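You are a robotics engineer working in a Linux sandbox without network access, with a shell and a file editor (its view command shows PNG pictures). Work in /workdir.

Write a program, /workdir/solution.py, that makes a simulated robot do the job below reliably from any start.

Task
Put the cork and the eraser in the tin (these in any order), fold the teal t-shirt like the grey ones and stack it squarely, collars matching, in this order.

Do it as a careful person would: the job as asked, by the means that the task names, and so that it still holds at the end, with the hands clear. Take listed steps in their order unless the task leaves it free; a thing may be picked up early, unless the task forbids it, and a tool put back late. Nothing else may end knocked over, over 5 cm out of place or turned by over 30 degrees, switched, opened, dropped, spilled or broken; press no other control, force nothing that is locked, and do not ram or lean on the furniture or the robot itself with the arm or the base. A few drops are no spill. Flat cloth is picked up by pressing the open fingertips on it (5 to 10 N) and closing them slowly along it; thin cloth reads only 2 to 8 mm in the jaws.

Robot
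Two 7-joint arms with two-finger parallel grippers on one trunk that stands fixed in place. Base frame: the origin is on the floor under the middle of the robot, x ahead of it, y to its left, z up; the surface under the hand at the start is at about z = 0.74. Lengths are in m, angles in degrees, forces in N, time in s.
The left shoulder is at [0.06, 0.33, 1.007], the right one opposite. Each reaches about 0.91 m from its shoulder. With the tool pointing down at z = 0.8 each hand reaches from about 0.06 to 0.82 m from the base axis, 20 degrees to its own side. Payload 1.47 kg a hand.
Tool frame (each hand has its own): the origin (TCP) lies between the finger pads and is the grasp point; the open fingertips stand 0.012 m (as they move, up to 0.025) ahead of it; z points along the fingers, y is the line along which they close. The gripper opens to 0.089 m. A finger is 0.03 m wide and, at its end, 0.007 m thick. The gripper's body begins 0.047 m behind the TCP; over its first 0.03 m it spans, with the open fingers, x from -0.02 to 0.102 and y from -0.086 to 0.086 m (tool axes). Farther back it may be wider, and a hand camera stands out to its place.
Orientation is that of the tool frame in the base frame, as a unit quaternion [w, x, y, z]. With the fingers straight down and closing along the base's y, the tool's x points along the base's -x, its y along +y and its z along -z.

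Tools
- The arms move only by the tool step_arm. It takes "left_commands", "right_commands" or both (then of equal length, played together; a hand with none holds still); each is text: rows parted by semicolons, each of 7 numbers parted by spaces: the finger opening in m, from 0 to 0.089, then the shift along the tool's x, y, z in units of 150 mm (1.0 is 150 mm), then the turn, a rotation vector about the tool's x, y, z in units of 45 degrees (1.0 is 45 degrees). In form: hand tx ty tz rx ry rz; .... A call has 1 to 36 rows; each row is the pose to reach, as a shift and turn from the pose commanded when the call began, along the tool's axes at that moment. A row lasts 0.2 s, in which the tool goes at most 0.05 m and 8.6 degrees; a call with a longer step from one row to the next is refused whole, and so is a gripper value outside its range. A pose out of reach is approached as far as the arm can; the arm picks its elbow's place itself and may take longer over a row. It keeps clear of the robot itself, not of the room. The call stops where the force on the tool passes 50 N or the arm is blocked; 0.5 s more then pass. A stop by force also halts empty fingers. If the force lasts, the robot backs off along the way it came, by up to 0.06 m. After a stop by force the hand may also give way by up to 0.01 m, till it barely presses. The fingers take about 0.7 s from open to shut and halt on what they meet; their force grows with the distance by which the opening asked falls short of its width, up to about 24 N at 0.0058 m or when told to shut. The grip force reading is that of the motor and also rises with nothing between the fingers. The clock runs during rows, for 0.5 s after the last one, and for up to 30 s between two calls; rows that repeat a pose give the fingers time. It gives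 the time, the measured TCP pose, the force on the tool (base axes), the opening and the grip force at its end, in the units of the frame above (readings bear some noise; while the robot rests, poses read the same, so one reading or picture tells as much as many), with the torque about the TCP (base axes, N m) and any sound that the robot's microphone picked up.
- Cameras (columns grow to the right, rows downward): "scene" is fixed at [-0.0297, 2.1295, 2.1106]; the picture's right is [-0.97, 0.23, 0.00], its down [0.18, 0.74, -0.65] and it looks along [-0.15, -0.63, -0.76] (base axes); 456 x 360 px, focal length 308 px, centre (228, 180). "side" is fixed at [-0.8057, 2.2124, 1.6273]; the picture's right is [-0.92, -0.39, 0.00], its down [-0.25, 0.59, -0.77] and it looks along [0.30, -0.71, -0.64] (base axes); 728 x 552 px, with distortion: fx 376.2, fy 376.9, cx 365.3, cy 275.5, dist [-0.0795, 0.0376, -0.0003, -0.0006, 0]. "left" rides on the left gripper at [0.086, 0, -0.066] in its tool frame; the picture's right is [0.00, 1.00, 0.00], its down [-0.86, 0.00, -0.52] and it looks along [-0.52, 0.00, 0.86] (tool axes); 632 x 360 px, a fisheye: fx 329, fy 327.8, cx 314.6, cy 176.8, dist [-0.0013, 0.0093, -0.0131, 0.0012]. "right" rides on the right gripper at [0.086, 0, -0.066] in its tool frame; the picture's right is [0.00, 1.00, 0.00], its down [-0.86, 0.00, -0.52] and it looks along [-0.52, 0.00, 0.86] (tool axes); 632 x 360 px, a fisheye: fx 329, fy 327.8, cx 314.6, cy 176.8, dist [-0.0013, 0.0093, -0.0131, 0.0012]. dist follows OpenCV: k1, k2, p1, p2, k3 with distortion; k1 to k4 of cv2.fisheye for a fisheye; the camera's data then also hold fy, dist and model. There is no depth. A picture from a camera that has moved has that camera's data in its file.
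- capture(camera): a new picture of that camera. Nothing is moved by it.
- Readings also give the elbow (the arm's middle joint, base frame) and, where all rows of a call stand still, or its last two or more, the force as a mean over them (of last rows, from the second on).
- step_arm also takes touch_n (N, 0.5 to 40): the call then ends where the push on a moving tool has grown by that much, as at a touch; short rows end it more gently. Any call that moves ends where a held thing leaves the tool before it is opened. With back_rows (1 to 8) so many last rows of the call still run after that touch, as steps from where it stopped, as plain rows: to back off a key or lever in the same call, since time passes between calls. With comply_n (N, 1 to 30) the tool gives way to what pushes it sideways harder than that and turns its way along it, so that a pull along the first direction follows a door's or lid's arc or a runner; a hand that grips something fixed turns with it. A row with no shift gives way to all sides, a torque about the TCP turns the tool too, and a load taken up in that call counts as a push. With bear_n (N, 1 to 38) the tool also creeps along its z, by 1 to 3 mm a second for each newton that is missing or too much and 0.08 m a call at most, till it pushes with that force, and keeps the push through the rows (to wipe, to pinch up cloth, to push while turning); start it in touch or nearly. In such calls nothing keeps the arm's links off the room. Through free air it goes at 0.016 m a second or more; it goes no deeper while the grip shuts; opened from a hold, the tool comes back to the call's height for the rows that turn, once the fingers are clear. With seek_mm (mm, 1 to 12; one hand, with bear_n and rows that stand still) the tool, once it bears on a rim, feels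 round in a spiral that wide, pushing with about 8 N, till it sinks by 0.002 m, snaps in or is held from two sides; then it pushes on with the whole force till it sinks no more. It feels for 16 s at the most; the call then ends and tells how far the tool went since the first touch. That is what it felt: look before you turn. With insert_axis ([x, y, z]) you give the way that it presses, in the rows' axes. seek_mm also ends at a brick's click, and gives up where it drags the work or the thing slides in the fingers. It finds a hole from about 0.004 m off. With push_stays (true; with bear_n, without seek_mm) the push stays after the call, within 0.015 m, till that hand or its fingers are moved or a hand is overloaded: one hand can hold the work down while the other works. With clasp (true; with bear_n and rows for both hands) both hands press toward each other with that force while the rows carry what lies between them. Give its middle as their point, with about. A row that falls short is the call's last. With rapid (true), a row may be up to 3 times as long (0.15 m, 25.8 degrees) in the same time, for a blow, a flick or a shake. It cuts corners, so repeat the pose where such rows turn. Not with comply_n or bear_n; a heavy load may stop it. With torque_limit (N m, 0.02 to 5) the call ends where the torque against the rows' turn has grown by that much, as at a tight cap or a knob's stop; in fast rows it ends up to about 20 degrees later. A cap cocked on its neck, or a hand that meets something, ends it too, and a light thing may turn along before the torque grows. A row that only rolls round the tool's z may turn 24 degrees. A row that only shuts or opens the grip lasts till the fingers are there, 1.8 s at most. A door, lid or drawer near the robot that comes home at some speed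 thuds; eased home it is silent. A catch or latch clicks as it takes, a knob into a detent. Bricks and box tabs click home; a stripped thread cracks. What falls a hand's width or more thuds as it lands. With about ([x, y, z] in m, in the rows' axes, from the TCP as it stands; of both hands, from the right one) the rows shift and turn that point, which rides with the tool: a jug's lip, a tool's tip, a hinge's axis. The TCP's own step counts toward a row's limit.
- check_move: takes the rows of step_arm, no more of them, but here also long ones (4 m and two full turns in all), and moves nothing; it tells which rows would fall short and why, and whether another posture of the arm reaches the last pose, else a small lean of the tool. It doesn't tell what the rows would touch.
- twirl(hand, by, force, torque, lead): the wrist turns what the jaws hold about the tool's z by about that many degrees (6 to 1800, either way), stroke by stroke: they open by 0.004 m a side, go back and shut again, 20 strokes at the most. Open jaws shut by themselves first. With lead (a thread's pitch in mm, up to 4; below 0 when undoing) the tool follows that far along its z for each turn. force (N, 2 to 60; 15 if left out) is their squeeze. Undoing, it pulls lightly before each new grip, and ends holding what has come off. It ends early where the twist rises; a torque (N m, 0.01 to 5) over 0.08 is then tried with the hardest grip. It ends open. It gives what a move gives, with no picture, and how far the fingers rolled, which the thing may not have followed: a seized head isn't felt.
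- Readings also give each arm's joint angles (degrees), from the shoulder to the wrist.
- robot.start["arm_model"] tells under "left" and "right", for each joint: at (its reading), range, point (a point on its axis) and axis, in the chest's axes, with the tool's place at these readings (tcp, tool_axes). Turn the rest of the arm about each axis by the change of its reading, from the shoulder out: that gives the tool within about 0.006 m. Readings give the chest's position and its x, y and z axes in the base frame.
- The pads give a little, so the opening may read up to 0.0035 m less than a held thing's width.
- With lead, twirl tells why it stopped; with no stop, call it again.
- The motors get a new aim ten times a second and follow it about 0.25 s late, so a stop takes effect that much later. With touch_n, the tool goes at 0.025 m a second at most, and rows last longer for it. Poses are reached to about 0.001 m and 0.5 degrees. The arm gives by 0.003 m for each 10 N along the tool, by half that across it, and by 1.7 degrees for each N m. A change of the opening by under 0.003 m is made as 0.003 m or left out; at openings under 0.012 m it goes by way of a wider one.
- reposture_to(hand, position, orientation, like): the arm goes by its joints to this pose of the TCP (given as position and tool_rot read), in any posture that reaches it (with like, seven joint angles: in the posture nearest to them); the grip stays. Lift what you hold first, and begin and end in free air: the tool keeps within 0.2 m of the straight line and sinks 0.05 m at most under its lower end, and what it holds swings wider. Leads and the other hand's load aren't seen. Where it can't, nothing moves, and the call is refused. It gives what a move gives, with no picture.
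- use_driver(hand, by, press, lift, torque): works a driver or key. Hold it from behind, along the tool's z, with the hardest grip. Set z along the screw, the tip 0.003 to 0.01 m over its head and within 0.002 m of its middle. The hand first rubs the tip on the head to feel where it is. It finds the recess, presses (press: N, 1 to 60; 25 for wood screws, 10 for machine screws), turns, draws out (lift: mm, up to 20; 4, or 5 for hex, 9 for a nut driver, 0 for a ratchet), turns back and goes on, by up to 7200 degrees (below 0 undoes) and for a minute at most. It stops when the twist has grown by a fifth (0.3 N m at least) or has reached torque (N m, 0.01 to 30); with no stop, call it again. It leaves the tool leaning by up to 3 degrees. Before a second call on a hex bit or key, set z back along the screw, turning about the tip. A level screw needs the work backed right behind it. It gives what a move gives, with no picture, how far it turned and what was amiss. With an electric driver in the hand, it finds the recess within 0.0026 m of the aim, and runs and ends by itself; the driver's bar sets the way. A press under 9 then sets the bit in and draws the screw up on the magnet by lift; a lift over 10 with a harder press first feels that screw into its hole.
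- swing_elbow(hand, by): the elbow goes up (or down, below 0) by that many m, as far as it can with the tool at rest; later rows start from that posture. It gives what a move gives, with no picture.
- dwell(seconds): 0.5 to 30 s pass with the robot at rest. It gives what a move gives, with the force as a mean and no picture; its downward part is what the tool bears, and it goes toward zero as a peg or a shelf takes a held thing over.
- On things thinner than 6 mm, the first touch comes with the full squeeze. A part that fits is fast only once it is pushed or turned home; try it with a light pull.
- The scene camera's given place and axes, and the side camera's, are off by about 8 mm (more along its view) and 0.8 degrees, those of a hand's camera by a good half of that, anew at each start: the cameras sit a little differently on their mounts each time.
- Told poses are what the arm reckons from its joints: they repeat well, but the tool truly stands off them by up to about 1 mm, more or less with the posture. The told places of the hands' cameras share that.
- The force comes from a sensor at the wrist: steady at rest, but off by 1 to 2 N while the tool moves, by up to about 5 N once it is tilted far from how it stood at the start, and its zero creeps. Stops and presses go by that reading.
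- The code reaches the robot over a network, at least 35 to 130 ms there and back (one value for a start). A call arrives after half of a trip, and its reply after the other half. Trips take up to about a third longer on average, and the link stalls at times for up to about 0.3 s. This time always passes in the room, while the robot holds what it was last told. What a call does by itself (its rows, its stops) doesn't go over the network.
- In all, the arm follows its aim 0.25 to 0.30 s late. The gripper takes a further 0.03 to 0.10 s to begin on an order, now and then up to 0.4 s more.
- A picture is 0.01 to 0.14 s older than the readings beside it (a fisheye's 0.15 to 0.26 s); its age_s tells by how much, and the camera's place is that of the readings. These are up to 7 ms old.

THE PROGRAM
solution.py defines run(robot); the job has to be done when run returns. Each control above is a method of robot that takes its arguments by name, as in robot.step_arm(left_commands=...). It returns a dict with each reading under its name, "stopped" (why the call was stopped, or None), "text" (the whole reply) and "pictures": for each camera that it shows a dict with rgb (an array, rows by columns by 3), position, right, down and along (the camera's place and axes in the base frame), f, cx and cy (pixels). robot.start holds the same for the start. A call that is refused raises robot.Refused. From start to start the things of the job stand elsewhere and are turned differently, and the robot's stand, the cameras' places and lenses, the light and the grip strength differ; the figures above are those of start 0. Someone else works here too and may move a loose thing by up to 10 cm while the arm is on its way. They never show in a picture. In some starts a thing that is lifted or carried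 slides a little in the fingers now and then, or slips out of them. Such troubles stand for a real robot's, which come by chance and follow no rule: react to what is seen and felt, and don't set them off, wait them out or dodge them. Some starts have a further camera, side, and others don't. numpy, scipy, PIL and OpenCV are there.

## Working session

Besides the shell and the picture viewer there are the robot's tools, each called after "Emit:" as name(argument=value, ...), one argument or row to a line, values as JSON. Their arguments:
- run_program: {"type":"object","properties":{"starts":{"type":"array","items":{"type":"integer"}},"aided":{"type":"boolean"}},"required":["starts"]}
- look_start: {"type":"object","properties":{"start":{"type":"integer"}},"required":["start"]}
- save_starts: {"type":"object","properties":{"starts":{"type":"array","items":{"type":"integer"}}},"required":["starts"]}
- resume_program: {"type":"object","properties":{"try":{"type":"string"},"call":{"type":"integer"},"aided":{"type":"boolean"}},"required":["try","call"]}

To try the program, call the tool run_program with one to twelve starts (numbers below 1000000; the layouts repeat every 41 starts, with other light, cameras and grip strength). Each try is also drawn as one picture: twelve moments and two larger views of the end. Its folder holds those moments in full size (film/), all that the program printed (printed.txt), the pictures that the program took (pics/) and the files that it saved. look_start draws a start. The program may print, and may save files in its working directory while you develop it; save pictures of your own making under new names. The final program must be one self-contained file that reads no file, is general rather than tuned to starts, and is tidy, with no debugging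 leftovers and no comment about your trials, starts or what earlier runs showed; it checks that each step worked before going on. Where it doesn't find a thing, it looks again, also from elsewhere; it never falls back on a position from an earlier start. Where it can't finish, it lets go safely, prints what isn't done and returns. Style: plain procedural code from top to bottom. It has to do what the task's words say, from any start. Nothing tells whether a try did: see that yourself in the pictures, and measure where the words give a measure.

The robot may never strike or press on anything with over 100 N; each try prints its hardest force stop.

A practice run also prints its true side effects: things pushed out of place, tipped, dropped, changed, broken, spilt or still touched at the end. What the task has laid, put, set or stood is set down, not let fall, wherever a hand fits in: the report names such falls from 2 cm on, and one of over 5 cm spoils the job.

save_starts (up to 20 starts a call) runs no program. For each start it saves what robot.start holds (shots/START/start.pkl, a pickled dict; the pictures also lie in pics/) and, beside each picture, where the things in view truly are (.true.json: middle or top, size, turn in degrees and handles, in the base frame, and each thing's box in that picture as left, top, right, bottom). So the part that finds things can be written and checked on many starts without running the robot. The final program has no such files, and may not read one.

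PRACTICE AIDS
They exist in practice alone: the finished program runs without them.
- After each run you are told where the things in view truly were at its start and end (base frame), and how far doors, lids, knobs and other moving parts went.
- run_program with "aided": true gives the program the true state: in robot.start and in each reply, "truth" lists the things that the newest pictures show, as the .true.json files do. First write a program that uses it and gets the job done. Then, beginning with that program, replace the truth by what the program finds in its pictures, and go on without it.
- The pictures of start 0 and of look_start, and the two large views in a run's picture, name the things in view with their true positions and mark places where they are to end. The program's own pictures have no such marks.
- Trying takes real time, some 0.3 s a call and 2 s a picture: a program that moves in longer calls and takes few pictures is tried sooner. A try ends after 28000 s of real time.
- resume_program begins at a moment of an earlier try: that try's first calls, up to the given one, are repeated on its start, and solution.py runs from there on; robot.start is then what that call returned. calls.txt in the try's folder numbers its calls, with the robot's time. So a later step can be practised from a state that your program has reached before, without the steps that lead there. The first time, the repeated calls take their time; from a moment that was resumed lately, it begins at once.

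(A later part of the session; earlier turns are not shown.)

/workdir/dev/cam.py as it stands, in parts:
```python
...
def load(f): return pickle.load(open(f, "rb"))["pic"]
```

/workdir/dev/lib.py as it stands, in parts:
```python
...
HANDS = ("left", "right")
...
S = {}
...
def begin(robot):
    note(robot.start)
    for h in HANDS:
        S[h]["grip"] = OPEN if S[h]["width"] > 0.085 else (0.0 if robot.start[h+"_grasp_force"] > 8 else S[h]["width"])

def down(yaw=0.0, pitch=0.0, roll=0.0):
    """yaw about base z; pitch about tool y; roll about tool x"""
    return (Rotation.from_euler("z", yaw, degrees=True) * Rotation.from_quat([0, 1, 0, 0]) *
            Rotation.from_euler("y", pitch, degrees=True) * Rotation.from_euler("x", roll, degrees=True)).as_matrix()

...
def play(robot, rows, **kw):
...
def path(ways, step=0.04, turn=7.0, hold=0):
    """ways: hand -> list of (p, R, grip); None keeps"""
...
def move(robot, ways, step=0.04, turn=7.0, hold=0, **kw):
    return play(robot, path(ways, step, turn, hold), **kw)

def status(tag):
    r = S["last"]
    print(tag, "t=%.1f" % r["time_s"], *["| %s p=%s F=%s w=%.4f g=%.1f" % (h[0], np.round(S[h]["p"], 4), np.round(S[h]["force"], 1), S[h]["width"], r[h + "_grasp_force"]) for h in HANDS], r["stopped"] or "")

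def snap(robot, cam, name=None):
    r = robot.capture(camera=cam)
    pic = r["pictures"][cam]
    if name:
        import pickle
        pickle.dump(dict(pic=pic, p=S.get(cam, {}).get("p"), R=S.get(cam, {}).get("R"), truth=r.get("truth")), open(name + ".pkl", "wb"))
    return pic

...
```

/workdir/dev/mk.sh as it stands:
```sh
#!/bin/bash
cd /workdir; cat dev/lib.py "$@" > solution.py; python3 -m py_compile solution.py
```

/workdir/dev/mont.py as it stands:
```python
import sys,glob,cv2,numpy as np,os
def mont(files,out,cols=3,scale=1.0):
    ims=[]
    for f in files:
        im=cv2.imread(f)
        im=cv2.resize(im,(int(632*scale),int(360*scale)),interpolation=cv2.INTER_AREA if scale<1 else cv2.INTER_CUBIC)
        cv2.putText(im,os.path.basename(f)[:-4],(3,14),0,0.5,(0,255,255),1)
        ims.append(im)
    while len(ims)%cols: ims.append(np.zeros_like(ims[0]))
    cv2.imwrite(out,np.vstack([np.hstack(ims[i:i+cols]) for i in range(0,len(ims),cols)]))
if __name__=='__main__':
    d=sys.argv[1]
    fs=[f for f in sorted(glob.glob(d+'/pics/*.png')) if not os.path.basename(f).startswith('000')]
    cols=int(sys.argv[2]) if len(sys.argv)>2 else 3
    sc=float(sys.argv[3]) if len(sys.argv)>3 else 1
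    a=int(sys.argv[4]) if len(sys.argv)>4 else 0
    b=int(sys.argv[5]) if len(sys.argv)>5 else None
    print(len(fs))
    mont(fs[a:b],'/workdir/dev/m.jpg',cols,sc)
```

Emit:
run_program(
  starts=[0],
  aided=true,
)

```text
start 0: the program ran to its end; ended at 52 s after 35 calls; force stops 0; side effects: none; picture: runs/007_start0/film.png
truly, at the start (base frame, m): cork middle [0.401, -0.205, 0.757], turned -32.0 degrees; tin top [0.754, -0.316, 0.744], turned -68.0 degrees; eraser middle [0.349, 0.251, 0.748], turned 150.0 degrees; teal t-shirt middle [0.521, 0.02, 0.742], its own corners (two of the hem, then the upper outer ends) [[0.29, -0.146, 0.742], [0.289, 0.187, 0.742], [0.636, 0.273, 0.743], [0.636, -0.232, 0.743]], the middle of its top edge [0.724, 0.02, 0.742], 100% lying open; palette middle [0.393, 0.383, 0.749], turned -90.0 degrees; thimble cup middle [0.32, 0.381, 0.753], turned -90.0 degrees; model cradle middle [0.486, 0.41, 0.747], turned -90.0 degrees; folded grey t-shirt middle [0.426, -0.428, 0.771], turned -88.0 degrees; wooden painting handle middle [0.398, 0.453, 0.768], turned -90.0 degrees; folded grey t-shirt middle [0.436, -0.424, 0.75], turned -91.0 degrees; coal store middle [0.582, 0.44, 0.774], turned -90.0 degrees; thimble cup middle [0.32, 0.443, 0.753], turned -90.0 degrees
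truly, at the end (base frame, m): cork middle [0.401, -0.205, 0.757], turned -32.0 degrees; tin top [0.754, -0.316, 0.744], turned -68.0 degrees; eraser middle [0.349, 0.251, 0.748], turned 150.0 degrees; teal t-shirt middle [0.514, 0.014, 0.744], its own corners (two of the hem, then the upper outer ends) [[0.282, -0.133, 0.742], [0.311, 0.052, 0.752], [0.595, 0.255, 0.742], [0.626, -0.228, 0.742]], the middle of its top edge [0.718, 0.023, 0.742], 90% lying open; palette middle [0.393, 0.383, 0.749], turned -90.0 degrees; model cradle middle [0.486, 0.41, 0.747], turned -90.0 degrees; thimble cup middle [0.32, 0.381, 0.753], turned -90.0 degrees; coal store middle [0.582, 0.44, 0.774], turned -90.0 degrees; wooden painting handle middle [0.398, 0.453, 0.768], turned -90.0 degrees; thimble cup middle [0.32, 0.443, 0.753], turned -90.0 degrees
the arm can: row 26 (row 26: the arm is stretched; short by 0.024 m and 3.0 degrees)
left joints allow a turn about the tool's z of: [30.0, -360.0]
right joints allow a turn about the tool's z of: [140.0, -220.0]
chest position: [0.0002, 0.0001, 1.0069]
chest axes: [[1.0, 0.0, 0.0], [0.0, 1.0, 0.0], [0.0, 0.0, 1.0]]
stopped: stopped in row 3 (left hand): the force on the tool changed by as much as was asked; the commanded pose now lies on the row's line, as far along as the tool got
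touch t=37.3 | l p=[0.3154 0.1619 0.7668] F=[-0.3  0.1  1.5] w=0.0396 g=0.0 | r p=[0.4989 0.1022 0.8155] F=[-0.1  0.1 -0.1] w=0.0889 g=0.1 stopped in row 3 (left hand): the force on the tool changed by as much as was asked; the commanded pose now lies on the row's line, as far along as the tool got
pinch t=41.9 | l p=[0.317  0.1606 0.7671] F=[ 0.2 -0.7  6.9] w=0.0040 g=23.9 | r p=[0.4989 0.1022 0.8156] F=[-0.1  0.  -0.1] w=0.0889 g=0.0 
time_s: 41.9
left_position: [0.317, 0.1606, 0.7671]
left_tool_rot: [0.001, 0.002, 1.0, -0.001]
left_force: [0.2, -0.7, 6.9]
left_mean force: [-0.48, -0.74, 6.76]
left_wrist_torque: [-0.04, -0.02, 0.01]
left_gripper_width: 0.004
left_grasp_force: 23.9
left_joint angles: [39.0, -4.0, -5.9, 162.2, -0.9, 21.6, -146.2]
left_elbow: [0.0881, 0.314, 1.303]
right_position: [0.4989, 0.1022, 0.8156]
right_tool_rot: [0.0, 0.961, -0.001, -0.277]
right_force: [-0.1, 0.0, -0.1]
right_mean force: [-0.14, 0.03, -0.12]
right_wrist_torque: [0.01, -0.01, 0.0]
right_gripper_width: 0.0889
right_grasp_force: 0.0
right_joint angles: [38.0, 75.5, -7.3, 22.8, 25.9, 108.0, 36.9]
right_elbow: [0.2981, -0.1529, 1.0301]
left joints allow a turn about the tool's z of: [30.0, -320.0]
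chest position: [0.0001, 0.0001, 1.0069]
chest axes: [[1.0, 0.0, 0.0001], [0.0, 1.0, 0.0], [-0.0001, 0.0, 1.0]]
lift t=43.7 | l p=[0.3149 0.1515 0.8039] F=[-0.1 -0.4 -0.3] w=0.0040 g=23.5 | r p=[0.499  0.1022 0.8155] F=[-0.1  0.  -0.1] w=0.0889 g=0.0 
lift t=46.0 | l p=[0.317  0.0912 0.8371] F=[ 0.4 -0.7  0.1] w=0.0040 g=24.4 | r p=[0.499  0.1022 0.8155] F=[-0.2  0.  -0.1] w=0.0889 g=0.1 
over t=48.4 | l p=[0.3378 0.04   0.7867] F=[-0.2  0.7  0.3] w=0.0040 g=23.6 | r p=[0.4989 0.1022 0.8156] F=[-0.2 -0.1 -0.3] w=0.0889 g=0.0 
open t=50.1 | l p=[0.3377 0.0401 0.7867] F=[-0.2  0.   0.3] w=0.0299 g=0.0 | r p=[0.499  0.1022 0.8156] F=[-0.1 -0.1 -0.2] w=0.0889 g=0.0 
up t=52.2 | l p=[0.3369 0.0412 0.9175] F=[-0.3 -0.1 -0.4] w=0.0299 g=0.1 | r p=[0.499  0.1022 0.8155] F=[-0.1 -0.2 -0.2] w=0.0889 g=0.1
```

```bash
cd /workdir; grep -E "^touch|dwell" runs/007_start0/printed.txt | cut -c1-90; python3 dev/mont.py runs/007_start0 3
```

```text
touch 0.089 t=8.0 | l p=[0.4504 0.2795 0.7525] F=[-0.1  0.   0.6] w=0.0889 g=0.0 | r p=[ 0
  dwell t=9.1 | l p=[0.4503 0.2795 0.7526] F=[-0.1 -0.1  0.3] w=0.0889 g=0.0 | r p=[ 0.499
touch 0.060 t=13.1 | l p=[0.4502 0.2806 0.7614] F=[-0.3  0.   0.6] w=0.0601 g=0.1 | r p=[ 
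  dwell t=14.2 | l p=[0.4503 0.2806 0.7614] F=[-0.2 -0.1  0.3] w=0.0601 g=0.0 | r p=[ 0.49
touch 0.040 t=17.9 | l p=[0.45   0.2795 0.7642] F=[-0.1  0.1  0.7] w=0.0400 g=0.1 | r p=[ 
  dwell t=19.0 | l p=[0.4501 0.2794 0.7642] F=[-0.1  0.   0.6] w=0.0400 g=0.0 | r p=[ 0.49
touch 0.020 t=22.7 | l p=[0.45   0.2794 0.7653] F=[0.1 0.1 0.4] w=0.0202 g=0.1 | r p=[ 0.4
  dwell t=23.8 | l p=[0.45   0.2793 0.7653] F=[0.  0.  0.4] w=0.0202 g=0.1 | r p=[ 0.4996 
touch 0.000 t=27.5 | l p=[0.4501 0.2806 0.7645] F=[-0.1 -0.2 -0.1] w=0.0000 g=19.5 | r p=[
  dwell t=28.6 | l p=[0.45   0.2806 0.7645] F=[-0.1 -0.3  0. ] w=0.0000 g=19.6 | r p=[ 0.4
touch t=37.3 | l p=[0.3154 0.1619 0.7668] F=[-0.3  0.1  1.5] w=0.0396 g=0.0 | r p=[0.4989 
10
```

View /workdir/dev/m.jpg

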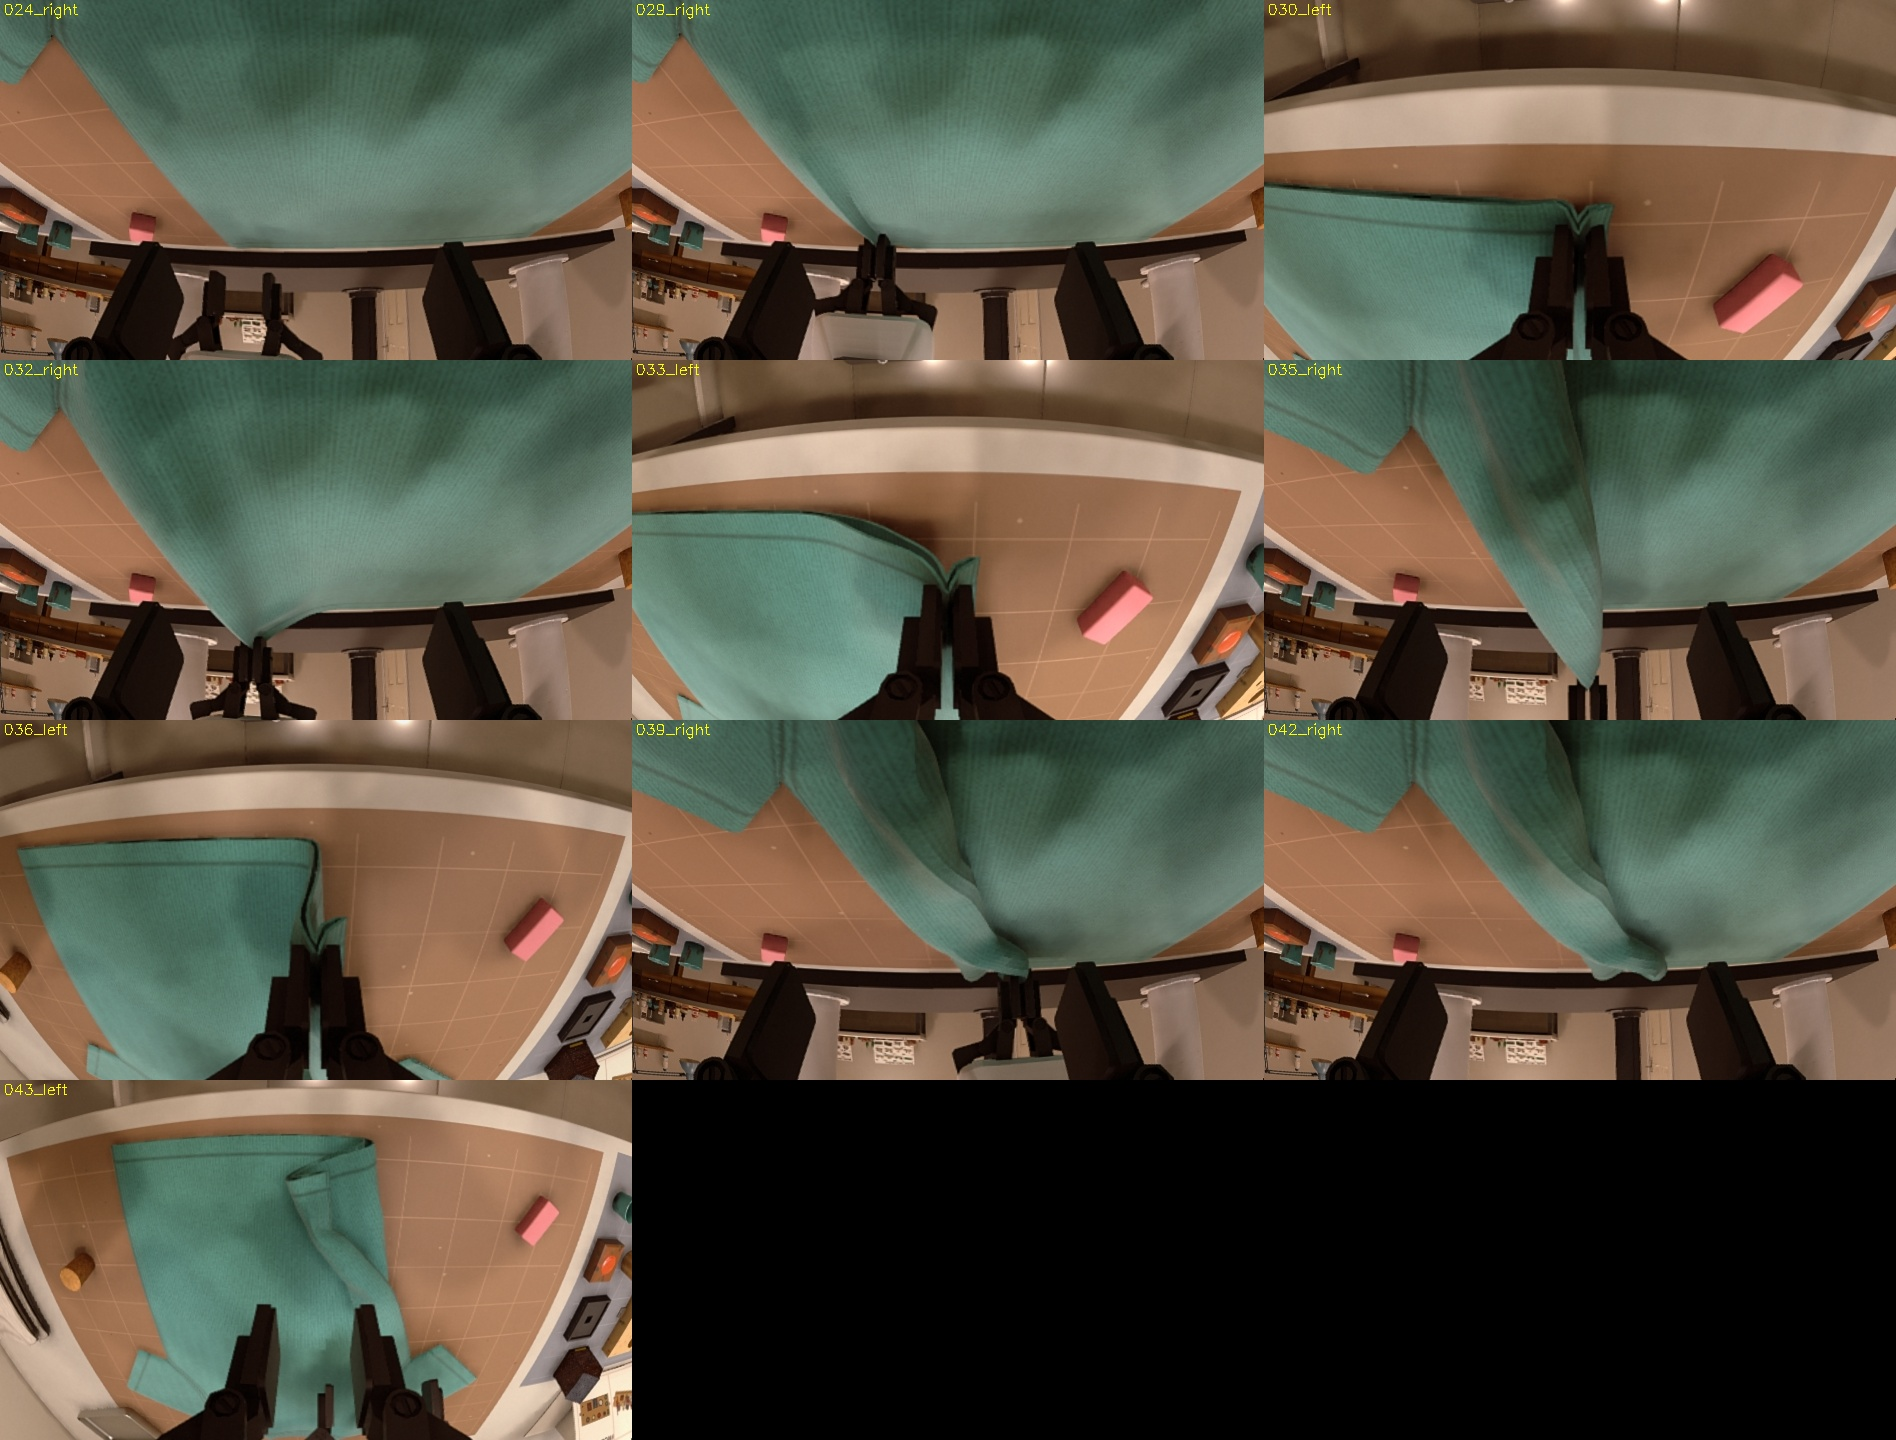

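```bash
cd /workdir; which gcc cc g++ clang tcc; python3 -c "import numba" 2>&1 | tail -1; python3 - <<'E'
import cv2,numpy as np
d='runs/007_start0/pics/'
def z(f,x,y,w=160,h=130):
    return cv2.resize(cv2.imread(d+f)[y:y+h,x:x+w],(640,520),interpolation=cv2.INTER_CUBIC)
cv2.imwrite('dev/z.jpg',np.vstack([np.hstack([z('030_left.png',230,160),z('033_left.png',200,130)]),np.hstack([z('036_left.png',230,110),z('043_left.png',250,45)])]))
E
```

```text
ModuleNotFoundError: No module named 'numba'which: no gcc in (/usr/local/sbin:/usr/local/bin:/usr/sbin:/usr/bin:/sbin:/bin)
which: no cc in (/usr/local/sbin:/usr/local/bin:/usr/sbin:/usr/bin:/sbin:/bin)
which: no g++ in (/usr/local/sbin:/usr/local/bin:/usr/sbin:/usr/bin:/sbin:/bin)
which: no clang in (/usr/local/sbin:/usr/local/bin:/usr/sbin:/usr/bin:/sbin:/bin)
which: no tcc in (/usr/local/sbin:/usr/local/bin:/usr/sbin:/usr/bin:/sbin:/bin)
```

View /workdir/dev/z.jpg

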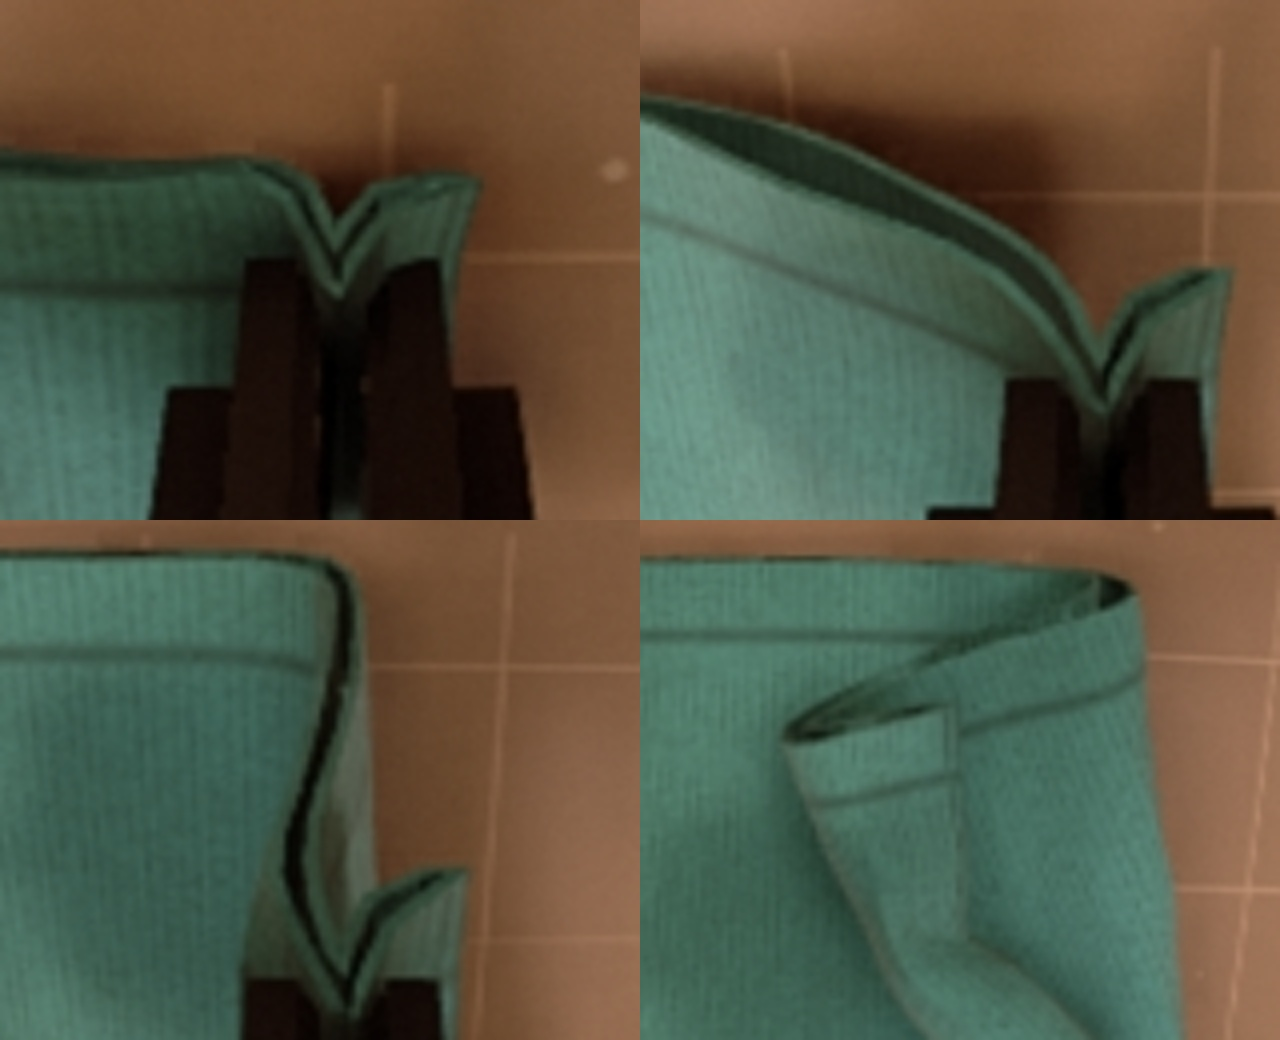

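```bash
cd /workdir; cat >> dev/lib.py <<'E'

TABLE = 0.7405
def tip_ahead(g):
    return float(np.interp(g, [0, 0.02, 0.04, 0.06, 0.089], [0.0245, 0.025, 0.0238, 0.021, 0.012]))

def tcp(tip, R, g=0.0):
    return np.asarray(tip, float) - R[:, 2] * tip_ahead(g)

def tipof(h):
    return S[h]["p"] + S[h]["R"][:, 2] * tip_ahead(S[h]["width"])

def rot(axis, deg):
    return Rotation.from_euler(axis, deg, degrees=True).as_matrix()

def truth(name, reply=None):
    t = (reply or S["last"])["truth"]
    t = t["things"] if isinstance(t, dict) else t
    return [x for x in t if x["name"].startswith(name)]

def which(robot, table):
    p = robot.start["left_position"]
    return min(table, key=lambda k: np.linalg.norm(np.array(STARTS[k]) - p))
E
python3 - <<'E'
import pickle
d={s:pickle.load(open(f'/workdir/shots/{s}/start.pkl','rb'))['left_position'] for s in list(range(44))+[82]}
open('/workdir/dev/lib.py','a').write('\nSTARTS = %r\n'%d)
E
cat > dev/fold1.py <<'E'

def pinch(robot, spec, force=6.0, rows=8):
    """spec: hand -> (centre xy, R, opening, shift of the centre while closing)"""
    move(robot, {h: [(tcp([*c, TABLE + 0.05], R, g), R, g), (tcp([*c, TABLE + 0.006], R, g),)] for h, (c, R, g, d) in spec.items()}, hold=1)
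    r = play(robot, {h: [(S[h]["p"], S[h]["R"], spec[h][2])] * 6 for h in spec}, bear_n=force)
    status("pressed")
    out = {}
    for h, (c, R, g, d) in spec.items():
        p0 = S[h]["p"]; d = np.array([*d, 0.0])
        out[h] = [(p0 + d * f, S[h]["R"], g * (1 - f)) for f in list(np.linspace(0, 1, rows + 1)[1:]) + [1, 1]]
    r = play(robot, out, bear_n=force)
    status("pinched")

def arc(robot, spec, n=22, hmul=0.8, zend=0.012):
    """spec: hand -> (end tip xy, end turn about base x, deg)"""
    out = {}
    for h, (e, turn) in spec.items():
        t0 = tipof(h); R0 = S[h]["R"]; t1 = np.array([*e, TABLE + zend])
        half = abs(t1[1] - t0[1]) / 2
        rows = []
        for f in np.linspace(0, 1, n + 1)[1:]:
            u = (1 - np.cos(np.pi * f)) / 2
            tri = 1 - abs(2 * u - 1)
            hgt = half * hmul * (0.5 * tri + 0.5 * np.sin(np.pi * f))
            R = rot("x", turn * f) @ R0
            rows.append((tcp(t0 + u * (t1 - t0) + [0, 0, hgt], R), R, 0.0))
        out[h] = rows
    return out

def run(robot):
    begin(robot)
    V = {0: "A", 2: "B", 5: "C", 8: "D"}
    v = V[which(robot, V)]
    print("variant", v)
    cy = 0.0205; fl = cy + 0.0945
    hem = np.array([0.29, 0.187]); cuff = np.array([0.636, 0.273])
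    if v == "A":   # both fingers on the cloth, small
        g = 0.024; R = down(0)
        spec = {"right": (hem + [0.02, -0.004 - g / 2], R, g, (0, -g / 2)), "left": (cuff + [-0.012, -0.014 - g / 2], R, g, (0, -g / 2))}
        depth = 0.004 + g; depth2 = 0.014 + g; turn = 45
    if v == "B":   # outer finger on the mat
        g = 0.034; R = rot("x", -4) @ down(0)
        spec = {"right": (hem + [0.02, 0.004 - g / 2], R, g, (0, -g / 2)), "left": (cuff + [-0.012, 0.002 - g / 2], R, g, (0, -g / 2))}
        depth = g - 0.004; depth2 = g - 0.002; turn = 49
    if v == "C":   # along the edge
        g = 0.028; R = down(-90)
        spec = {"right": (hem + [0.006 + g / 2, 0.0], R, g, (g / 2, 0)), "left": (cuff + [-0.012, -0.012], down(270), g, (-g / 2, 0))}
        depth = 0.0; depth2 = 0.012; turn = 65
    if v == "D":   # along the edge, cuff middle
        g = 0.028; R = down(-90)
        spec = {"right": (hem + [0.02 + g / 2, 0.0], R, g, (g / 2, 0)), "left": (cuff + [-0.04, -0.022], down(297), g, (-g / 2 * 0.89, -g / 2 * 0.45))}
        depth = 0.0; depth2 = 0.022; turn = 65
    if v in "CD":
        move(robot, {"left": [([0.55, 0.22, 0.95], down(135))], "right": [([0.33, -0.1, 0.95], down(-45))]})
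    move(robot, {h: [([*s[0], 0.88], s[1], s[2])] for h, s in spec.items()})
    pinch(robot, spec)
    snap(robot, "left"); snap(robot, "right")
    tr, tl = tipof("right"), tipof("left")
    rows = arc(robot, {"right": ([tr[0], 2 * fl - tr[1]], turn), "left": ([tl[0], 2 * fl - tl[1]], turn)})
    play(robot, {h: r[:11] for h, r in rows.items()}); status("half")
    snap(robot, "right")
    play(robot, {h: r[11:] for h, r in rows.items()}); status("over")
    snap(robot, "right")
    move(robot, {h: [(None, None, 0.02)] for h in HANDS}, hold=2)
    move(robot, {h: [(S[h]["p"] + [0, -0.03, 0.015],), (S[h]["p"] + [0, -0.04, 0.1],)] for h in HANDS}, step=0.015)
    move(robot, {"left": [([0.58, 0.1, 0.95], down(135), 0.089), ([0.55, 0.15, 1.0], down(0, 20))], "right": [([0.3, -0.2, 1.0], down(0), 0.089), (None,)]})
    snap(robot, "left", "top")
E
dev/mk.sh dev/fold1.py
```

```text
(no output)
```

Emit:
run_program(
  starts=[0,2,5,8],
)

```text
start 0: the program crashed; ended at 11 s after 9 calls; force stops 0; side effects: rt tee is still touched; picture: runs/008_start0/film.png
truly, at the start (base frame, m): cork middle [0.401, -0.205, 0.757], turned -32.0 degrees; tin top [0.754, -0.316, 0.744], turned -68.0 degrees; eraser middle [0.349, 0.251, 0.748], turned 150.0 degrees; teal t-shirt middle [0.521, 0.02, 0.742], its own corners (two of the hem, then the upper outer ends) [[0.29, -0.146, 0.742], [0.289, 0.187, 0.742], [0.636, 0.273, 0.743], [0.636, -0.232, 0.743]], the middle of its top edge [0.724, 0.02, 0.742], 100% lying open; palette middle [0.393, 0.383, 0.749], turned -90.0 degrees; thimble cup middle [0.32, 0.381, 0.753], turned -90.0 degrees; model cradle middle [0.486, 0.41, 0.747], turned -90.0 degrees; folded grey t-shirt middle [0.426,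 -0.428, 0.771], turned -88.0 degrees; wooden painting handle middle [0.398, 0.453, 0.768], turned -90.0 degrees; folded grey t-shirt middle [0.436, -0.424, 0.75], turned -91.0 degrees; coal store middle [0.582, 0.44, 0.774], turned -90.0 degrees; thimble cup middle [0.32, 0.443, 0.753], turned -90.0 degrees
truly, at the end (base frame, m): cork middle [0.401, -0.205, 0.757], turned -32.0 degrees; tin top [0.754, -0.316, 0.744], turned -68.0 degrees; eraser middle [0.349, 0.251, 0.748], turned 150.0 degrees; teal t-shirt middle [0.519, 0.023, 0.742], its own corners (two of the hem, then the upper outer ends) [[0.289, -0.141, 0.742], [0.29, 0.161, 0.753], [0.627, 0.265, 0.744], [0.635, -0.228, 0.742]], the middle of its top edge [0.722, 0.026, 0.742], 100% lying open; coal store middle [0.582, 0.44, 0.774], turned -90.0 degrees; thimble cup middle [0.32, 0.381, 0.753], turned -90.0 degrees; model cradle middle [0.486, 0.41, 0.747], turned -90.0 degrees; palette middle [0.393, 0.383, 0.749], turned -90.0 degrees; thimble cup middle [0.32, 0.443, 0.753], turned -90.0 degrees; wooden painting handle middle [0.398, 0.453, 0.768], turned -90.0 degrees; purple brush middle [0.374, 0.566, 0.756], turned 1.0 degrees; drip tray middle [0.315, 0.579, 0.746], turned -90.0 degrees
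variant A
pressed t=6.5 | l p=[0.6248 0.2466 0.7676] F=[-1.1 -0.1  6.3] w=0.0245 g=0.2 | r p=[0.3104 0.1714 0.7673] F=[-0.8 -1.7  6.5] w=0.0245 g=0.7 
pinched t=9.1 | l p=[0.6259 0.2361 0.767 ] F=[0.3 1.4 6.1] w=0.0007 g=13.7 | r p=[0.3104 0.1608 0.7671] F=[-0.1  1.5  5.3] w=0.0025 g=12.4 
stopped: stopped in row 5 (left hand): the held thing left the tool; the commanded pose is now the measured one
!! stopped in row 5 (left hand): the held thing left the tool; the commanded pose is now the measured one
half t=11.0 | l p=[0.6243 0.209  0.7997] F=[-0.1 -0.4 -0.2] w=0.0000 g=6.9 | r p=[0.3104 0.1461 0.7776] F=[ 0.2 -0.2  0.1] w=0.0014 g=10.9 stopped in row 5 (left hand): the held thing left the tool; the commanded pose is now the measured one
Traceback (most recent call last):
  File "solution.py", line 189, in run
    play(robot, {h: r[11:] for h, r in rows.items()}); status("over")
    ~~~~^^^^^^^^^^^^^^^^^^^^^^^^^^^^^^^^^^^^^^^^^^^^^
  File "solution.py", line 43, in play
    reply = note(robot.step_arm(**args, **kw))
                 ~~~~~~~~~~~~~~^^^^^^^^^^^^^^
Refused: row 1 steps farther than a row can; nothing moved

start 2: the program ran to its end; ended at 22 s after 14 calls; force stops 0; side effects: none; picture: runs/008_start2/film.png
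truly, at the start (base frame, m): cork middle [0.505, -0.217, 0.757], turned -6.0 degrees; tin top [0.695, -0.352, 0.744], turned -79.0 degrees; eraser middle [0.407, 0.319, 0.748], turned 170.0 degrees; teal t-shirt middle [0.521, 0.02, 0.742], its own corners (two of the hem, then the upper outer ends) [[0.29, -0.146, 0.742], [0.289, 0.187, 0.742], [0.636, 0.273, 0.743], [0.636, -0.232, 0.743]], the middle of its top edge [0.724, 0.02, 0.742], 100% lying open; folded grey t-shirt middle [0.438, -0.415, 0.771], turned -95.0 degrees; folded grey t-shirt middle [0.448, -0.417, 0.75], turned -98.0 degrees; palette middle [0.393, 0.383, 0.749], turned -90.0 degrees; model cradle middle [0.486, 0.41, 0.747], turned -90.0 degrees; thimble cup middle [0.32, 0.381, 0.753], turned -90.0 degrees; coal store middle [0.582, 0.44, 0.774], turned -90.0 degrees; tin middle [0.695, -0.352, 0.75], turned -79.0 degrees; wooden painting handle middle [0.398, 0.453, 0.768], turned -90.0 degrees
truly, at the end (base frame, m): cork middle [0.505, -0.217, 0.757], turned -6.0 degrees; tin top [0.695, -0.352, 0.744], turned -79.0 degrees; eraser middle [0.407, 0.319, 0.748], turned 170.0 degrees; teal t-shirt middle [0.518, -0.006, 0.744], its own corners (two of the hem, then the upper outer ends) [[0.286, -0.141, 0.742], [0.29, 0.061, 0.757], [0.62, -0.022, 0.757], [0.633, -0.23, 0.742]], the middle of its top edge [0.721, 0.022, 0.742], 81% lying open; folded grey t-shirt middle [0.438, -0.415, 0.771], turned -95.0 degrees; folded grey t-shirt middle [0.448, -0.417, 0.75], turned -98.0 degrees; model cradle middle [0.486, 0.41, 0.747], turned -90.0 degrees; coal store middle [0.582, 0.44, 0.774], turned -90.0 degrees; palette middle [0.393, 0.383, 0.749], turned -90.0 degrees; tin middle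 [0.695, -0.352, 0.75], turned -79.0 degrees; thimble cup middle [0.32, 0.381, 0.753], turned -90.0 degrees
t=14.6 | l p=[0.6251 0.1058 0.8674] F=[-0.2  0.2 -0.1] w=0.0036 g=6.4 | r p=[0.3091 0.1038 0.8018] F=[ 0.2  0.3 -0.4] w=0.0041 g=27.6 
fell short by 0.07055888072288034 time_s: 16.7
left_position: [0.6235, 0.0154, 0.8242]
left_tool_rot: [0.002, 0.002, 0.96, 0.279]
left_force: [0.1, 0.6, -0.3]
left_wrist_torque: [-0.05, 0.03, 0.01]
left_gripper_width: 0.0031
left_grasp_force: 6.3
left_joint angles: [39.2, 78.6, -0.3, 17.2, -25.4, 104.3, -143.2]
left_elbow: [0.2911, 0.1419, 1.014]
left hand out of reach, approached as far as the arm can: row 6 (row 6: the arm is stretched; short by 0.013 m and 2.0 degrees)
right_position: [0.3095, 0.0672, 0.7884]
right_tool_rot: [0.0, 0.0, 0.956, 0.293]
right_force: [0.0, 0.4, -0.5]
right_wrist_torque: [-0.04, -0.02, -0.01]
right_gripper_width: 0.0041
right_grasp_force: 28.2
right_joint angles: [-10.7, 30.9, 67.9, 146.8, 42.4, -8.9, -176.4]
right_elbow: [0.2338, -0.3132, 1.248]
left joints allow a turn about the tool's z of: [30.0, -320.0]
right joints allow a turn about the tool's z of: [360.0, -110.0]
chest position: [0.0, 0.0, 1.007]
chest axes: [[1.0, 0.0, -0.0001], [0.0, 1.0, 0.0], [0.0001, 0.0, 1.0]]
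over t=16.7 | l p=[0.6235 0.0154 0.8242] F=[ 0.1  0.6 -0.3] w=0.0031 g=6.3 | r p=[0.3095 0.0672 0.7884] F=[ 0.   0.4 -0.5] w=0.0041 g=28.2 
fell short by 0.10662058900606386 time_s: 19.3
left_position: [0.6225, 0.0136, 0.8255]
left_tool_rot: [0.002, 0.002, 0.96, 0.279]
left_force: [-0.2, 0.3, -0.3]
left_wrist_torque: [-0.02, -0.02, -0.02]
left_gripper_width: 0.0204
left_grasp_force: 0.0
left_joint angles: [39.3, 76.1, -0.2, 21.4, -25.3, 102.8, -142.3]
left_elbow: [0.2901, 0.1421, 1.026]
left hand out of reach, approached as far as the arm can: row 1 (row 1: the arm is stretched; short by 0.009 m and 0.0 degrees)
right_position: [0.3099, 0.0577, 0.7932]
right_tool_rot: [0.0, 0.0, 0.956, 0.293]
right_force: [0.2, 0.3, -0.5]
right_wrist_torque: [0.01, 0.01, 0.01]
right_gripper_width: 0.0199
right_grasp_force: 0.0
right_joint angles: [-14.6, 29.7, 70.8, 148.3, 42.3, -7.9, -176.4]
right_elbow: [0.227, -0.322, 1.2531]
left joints allow a turn about the tool's z of: [30.0, -320.0]
right joints allow a turn about the tool's z of: [360.0, -100.0]
chest position: [-0.0001, 0.0, 1.007]
chest axes: [[1.0, 0.0, 0.0], [0.0, 1.0, 0.0], [0.0, 0.0, 1.0]]
stopped: stopped in row 12 (right hand): the arm was blocked (forearm on something outside); the commanded pose is now the measured one
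!! the right forearm leant on something, up to 18 N

start 5: the program ran to its end; ended at 26 s after 15 calls; force stops 0; side effects: none; picture: runs/008_start5/film.png
truly, at the start (base frame, m): cork middle [0.487, -0.246, 0.757], turned 168.0 degrees; tin top [0.705, -0.346, 0.744], turned -80.0 degrees; eraser middle [0.38, 0.256, 0.748], turned 18.0 degrees; teal t-shirt middle [0.521, 0.02, 0.742], its own corners (two of the hem, then the upper outer ends) [[0.29, -0.146, 0.742], [0.289, 0.187, 0.742], [0.636, 0.273, 0.743], [0.636, -0.232, 0.743]], the middle of its top edge [0.724, 0.02, 0.742], 100% lying open; folded grey t-shirt middle [0.399, -0.413, 0.771], turned -92.0 degrees; folded grey t-shirt middle [0.409, -0.412, 0.75], turned -94.0 degrees; palette middle [0.393, 0.383, 0.749], turned -90.0 degrees; thimble cup middle [0.32, 0.381, 0.753], turned -90.0 degrees; model cradle middle [0.486, 0.41, 0.747], turned -90.0 degrees; wooden painting handle middle [0.398, 0.453, 0.768], turned -90.0 degrees; coal store middle [0.582, 0.44, 0.774], turned -90.0 degrees; thimble cup middle [0.32, 0.443, 0.753], turned -90.0 degrees
truly, at the end (base frame, m): tin top [0.705, -0.346, 0.744], turned -80.0 degrees; eraser middle [0.38, 0.256, 0.748], turned 18.0 degrees; teal t-shirt middle [0.519, -0.009, 0.745], its own corners (two of the hem, then the upper outer ends) [[0.289, -0.144, 0.742], [0.302, 0.026, 0.763], [0.625, 0.095, 0.757], [0.638, -0.228, 0.742]], the middle of its top edge [0.719, 0.027, 0.742], 76% lying open; model cradle middle [0.486, 0.41, 0.747], turned -90.0 degrees; coal store middle [0.582, 0.44, 0.774], turned -90.0 degrees; palette middle [0.393, 0.383, 0.749], turned -90.0 degrees; folded grey t-shirt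 middle [0.399, -0.413, 0.771], turned -92.0 degrees; folded grey t-shirt middle [0.409, -0.412, 0.75], turned -94.0 degrees; thimble cup middle [0.32, 0.381, 0.753], turned -90.0 degrees; tin middle [0.705, -0.346, 0.75], turned -80.0 degrees
99 0.1014 0.8823] F=[-0.4  0.  -0.1] w=0.0032 g=20.4 | r p=[0.3239 0.0996 0.8243] F=[-0.1 -0.1 -0.4] w=0.0032 g=23.6 
fell short by 0.1297242495647952 time_s: 20.8
left_position: [0.6119, 0.037, 0.8551]
left_tool_rot: [-0.246, 0.659, 0.663, 0.255]
left_force: [-0.6, 0.4, -0.2]
left_wrist_torque: [-0.03, -0.06, -0.05]
left_gripper_width: 0.0032
left_grasp_force: 21.1
left_joint angles: [48.4, 75.0, -35.6, 26.3, -0.9, 105.5, 120.8]
left_elbow: [0.278, 0.1301, 1.041]
left hand out of reach, approached as far as the arm can: row 4 (row 4: the arm is stretched; short by 0.021 m and 3.0 degrees)
right_position: [0.3234, 0.0582, 0.8065]
right_tool_rot: [-0.269, 0.654, 0.655, 0.268]
right_force: [-0.1, -0.2, -0.4]
right_wrist_torque: [0.07, -0.02, -0.01]
right_gripper_width: 0.0032
right_grasp_force: 23.6
right_joint angles: [-27.7, 43.5, 72.8, 152.8, 13.0, -15.1, -74.1]
right_elbow: [0.272, -0.385, 1.2092]
left joints allow a turn about the tool's z of: [300.0, -60.0]
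right joints allow a turn about the tool's z of: [340.0, -190.0]
chest position: [-0.0, -0.0001, 1.0072]
chest axes: [[1.0, 0.0, 0.0], [0.0, 1.0, 0.0], [0.0, 0.0, 1.0]]
over t=20.8 | l p=[0.6119 0.037  0.8551] F=[-0.6  0.4 -0.2] w=0.0032 g=21.1 | r p=[0.3234 0.0582 0.8065] F=[-0.1 -0.2 -0.4] w=0.0032 g=23.6 
fell short by 0.10602919409294778 time_s: 23.8
left_position: [0.6117, 0.035, 0.8559]
left_tool_rot: [-0.245, 0.66, 0.663, 0.255]
left_force: [-0.6, 0.2, 0.0]
left_wrist_torque: [-0.03, -0.05, -0.07]
left_gripper_width: 0.0204
left_grasp_force: 0.0
left_joint angles: [47.5, 76.3, -35.4, 23.1, -0.9, 106.9, 120.9]
left_elbow: [0.281, 0.1331, 1.035]
left hand out of reach, approached as far as the arm can: row 1 (row 1: the arm is stretched; short by 0.009 m and 0.0 degrees)
right_position: [0.3235, 0.0472, 0.8118]
right_tool_rot: [-0.268, 0.654, 0.655, 0.268]
right_force: [0.0, -0.3, -0.2]
right_wrist_torque: [0.07, -0.02, 0.0]
right_gripper_width: 0.02
right_grasp_force: 0.1
right_joint angles: [-31.8, 42.6, 75.2, 154.4, 12.3, -13.8, -74.0]
right_elbow: [0.2638, -0.396, 1.2128]
left joints allow a turn about the tool's z of: [300.0, -60.0]
right joints allow a turn about the tool's z of: [340.0, -190.0]
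chest position: [-0.0, -0.0001, 1.0072]
chest axes: [[1.0, 0.0, 0.0], [0.0, 1.0, 0.0001], [0.0, -0.0001, 1.0]]
stopped: stopped in row 7 (right hand): the arm was blocked (forearm on something outside); the commanded pose is now the measured one
!! the right forearm leant on something, up to 31 N

start 8: the program ran to its end; ended at 36 s after 16 calls; force stops 0; side effects: none; picture: runs/008_start8/film.png
truly, at the start (base frame, m): cork middle [0.326, -0.187, 0.757], turned -97.0 degrees; tin top [0.681, -0.417, 0.744], turned -80.0 degrees; eraser middle [0.426, 0.25, 0.748], turned 134.0 degrees; teal t-shirt middle [0.521, 0.02, 0.742], its own corners (two of the hem, then the upper outer ends) [[0.29, -0.146, 0.742], [0.289, 0.187, 0.742], [0.636, 0.273, 0.743], [0.636, -0.232, 0.743]], the middle of its top edge [0.724, 0.02, 0.742], 100% lying open; folded grey t-shirt middle [0.441, -0.372, 0.771], turned -90.0 degrees; folded grey t-shirt middle [0.451, -0.369, 0.75], turned -93.0 degrees; tin middle [0.681, -0.417, 0.75], turned -80.0 degrees; palette middle [0.393, 0.383, 0.749], turned -90.0 degrees; thimble cup middle [0.32, 0.381, 0.753], turned -90.0 degrees; model cradle middle [0.486, 0.41, 0.747], turned -90.0 degrees; wooden painting handle middle [0.398, 0.453, 0.768], turned -90.0 degrees; coal store middle [0.582, 0.44, 0.774], turned -90.0 degrees
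truly, at the end (base frame, m): cork middle [0.326, -0.187, 0.757], turned -97.0 degrees; tin top [0.681, -0.417, 0.744], turned -80.0 degrees; eraser middle [0.426, 0.25, 0.748], turned 134.0 degrees; teal t-shirt middle [0.519, -0.012, 0.746], its own corners (two of the hem, then the upper outer ends) [[0.288, -0.142, 0.742], [0.306, 0.053, 0.762], [0.591, 0.067, 0.749], [0.636, -0.23, 0.742]], the middle of its top edge [0.722, 0.023, 0.742], 75% lying open; folded grey t-shirt middle [0.441, -0.372, 0.771], turned -90.0 degrees; folded grey t-shirt middle [0.451, -0.369, 0.75], turned -93.0 degrees; model cradle middle [0.486, 0.41, 0.747], turned -90.0 degrees; coal store middle [0.582, 0.44, 0.774], turned -90.0 degrees; palette middle [0.393, 0.383, 0.749], turned -90.0 degrees; thimble cup middle [0.32, 0.381, 0.753], turned -90.0 degrees; wooden painting handle middle [0.398, 0.453, 0.768], turned -90.0 degrees; thimble cup middle [0.32, 0.443, 0.753], turned -90.0 degrees
-1.3 -0.9  6.7] w=0.0272 g=0.3 
pinched t=16.8 | l p=[0.5858 0.2456 0.7674] F=[1.2 1.  5.4] w=0.0032 g=26.0 | r p=[0.3378 0.1889 0.767 ] F=[-1.4  0.1  5.7] w=0.0028 g=24.8 
half t=20.7 | l p=[0.5843 0.1019 0.8689] F=[-0.4  0.   0.1] w=0.0032 g=24.6 | r p=[0.3378 0.1002 0.8231] F=[ 0.6  0.5 -0.3] w=0.0028 g=24.5 
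fell short by 0.0873676128736952 time_s: 22.5
left_position: [0.5851, 0.0192, 0.8291]
left_tool_rot: [-0.199, 0.485, 0.783, 0.335]
left_force: [-0.1, 0.0, -0.1]
left_wrist_torque: [0.0, 0.0, -0.03]
left_gripper_width: 0.0032
left_grasp_force: 24.5
left_joint angles: [50.1, 78.2, -29.0, 24.5, -8.2, 108.3, 151.9]
left_elbow: [0.2691, 0.1192, 1.0219]
left hand out of reach, approached as far as the arm can: row 5 (row 5: the arm is stretched; short by 0.009 m and 1.0 degrees)
right_position: [0.3379, 0.0479, 0.7996]
right_tool_rot: [-0.286, 0.646, 0.648, 0.286]
right_force: [1.2, 0.8, 0.5]
right_wrist_torque: [-0.17, 0.08, 0.16]
right_gripper_width: 0.0028
right_grasp_force: 24.5
right_joint angles: [36.9, 11.9, 8.7, 141.5, 107.8, 31.6, -145.7]
right_elbow: [0.144, -0.257, 1.2829]
left joints allow a turn about the tool's z of: [330.0, -20.0]
right joints allow a turn about the tool's z of: [320.0, -30.0]
chest position: [-0.0001, 0.0001, 1.0069]
chest axes: [[1.0, 0.0, -0.0001], [0.0, 1.0, 0.0], [0.0001, 0.0, 1.0]]
over t=22.5 | l p=[0.5851 0.0192 0.8291] F=[-0.1  0.  -0.1] w=0.0032 g=24.5 | r p=[0.3379 0.0479 0.7996] F=[1.2 0.8 0.5] w=0.0028 g=24.5 
fell short by 0.10710989683497966 time_s: 25.7
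left_position: [0.5839, 0.0186, 0.8295]
left_tool_rot: [-0.2, 0.484, 0.783, 0.335]
left_force: [-0.1, 0.3, -0.1]
left_wrist_torque: [-0.01, -0.01, -0.03]
left_gripper_width: 0.02
left_grasp_force: 0.0
left_joint angles: [51.2, 77.4, -31.0, 26.5, -6.4, 107.4, 151.7]
left_elbow: [0.2671, 0.117, 1.0272]
left hand out of reach, approached as far as the arm can: row 1 (row 1: the arm is stretched; short by 0.011 m and 0.0 degrees)
right_position: [0.3374, 0.0386, 0.8048]
right_tool_rot: [-0.285, 0.646, 0.648, 0.286]
right_force: [0.8, 1.1, 0.1]
right_wrist_torque: [-0.16, 0.07, 0.13]
right_gripper_width: 0.02
right_grasp_force: 0.0
right_joint angles: [36.3, 9.9, 8.2, 143.2, 106.2, 32.1, -144.6]
right_elbow: [0.1371, -0.2639, 1.2871]
left joints allow a turn about the tool's z of: [330.0, -20.0]
right joints allow a turn about the tool's z of: [320.0, -30.0]
chest position: [-0.0001, 0.0001, 1.0069]
chest axes: [[1.0, 0.0, 0.0], [0.0, 1.0, 0.0], [0.0, 0.0, 1.0]]
```

```bash
cd /workdir; grep -h -E "^(variant|pressed|pinched)" runs/008_start{2,5,8}/printed.txt; python3 - <<'E'
import sys,glob
sys.path.insert(0,'dev')
from mont import mont
fs=[]
for s in (2,5,8):
    f=[x for x in sorted(glob.glob(f'runs/008_start{s}/pics/*.png')) if '/000_' not in x]
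    fs+= [f[0],f[1],f[2],f[4]]
mont(fs,'dev/m.jpg',4,0.75)
E
```

```text
variant B
pressed t=8.0 | l p=[0.6253 0.2592 0.7676] F=[-1.   0.5  6.3] w=0.0341 g=0.4 | r p=[0.3092 0.177  0.7654] F=[-1.3 -1.   6.2] w=0.0343 g=0.1 
pinched t=10.7 | l p=[0.6255 0.2438 0.767 ] F=[-0.3  1.2  5.8] w=0.0036 g=6.9 | r p=[0.3096 0.1613 0.7662] F=[-0.3  1.3  5.9] w=0.0041 g=27.6 
variant C
pressed t=12.6 | l p=[0.6249 0.262  0.7684] F=[-1.5 -0.2  6.3] w=0.0280 g=0.4 | r p=[0.3108 0.1878 0.7671] F=[-0.2 -1.4  6.5] w=0.0276 g=0.3 
pinched t=15.2 | l p=[0.6127 0.262  0.7678] F=[ 1.6 -0.3  5.4] w=0.0032 g=20.8 | r p=[0.3234 0.1893 0.7671] F=[-1.5 -1.2  5.9] w=0.0032 g=23.2 
variant D
pressed t=14.2 | l p=[0.5969 0.2517 0.7676] F=[-1.4  1.   6.4] w=0.0272 g=0.3 | r p=[0.3246 0.1884 0.7671] F=[-1.3 -0.9  6.7] w=0.0272 g=0.3 
pinched t=16.8 | l p=[0.5858 0.2456 0.7674] F=[1.2 1.  5.4] w=0.0032 g=26.0 | r p=[0.3378 0.1889 0.767 ] F=[-1.4  0.1  5.7] w=0.0028 g=24.8 
```

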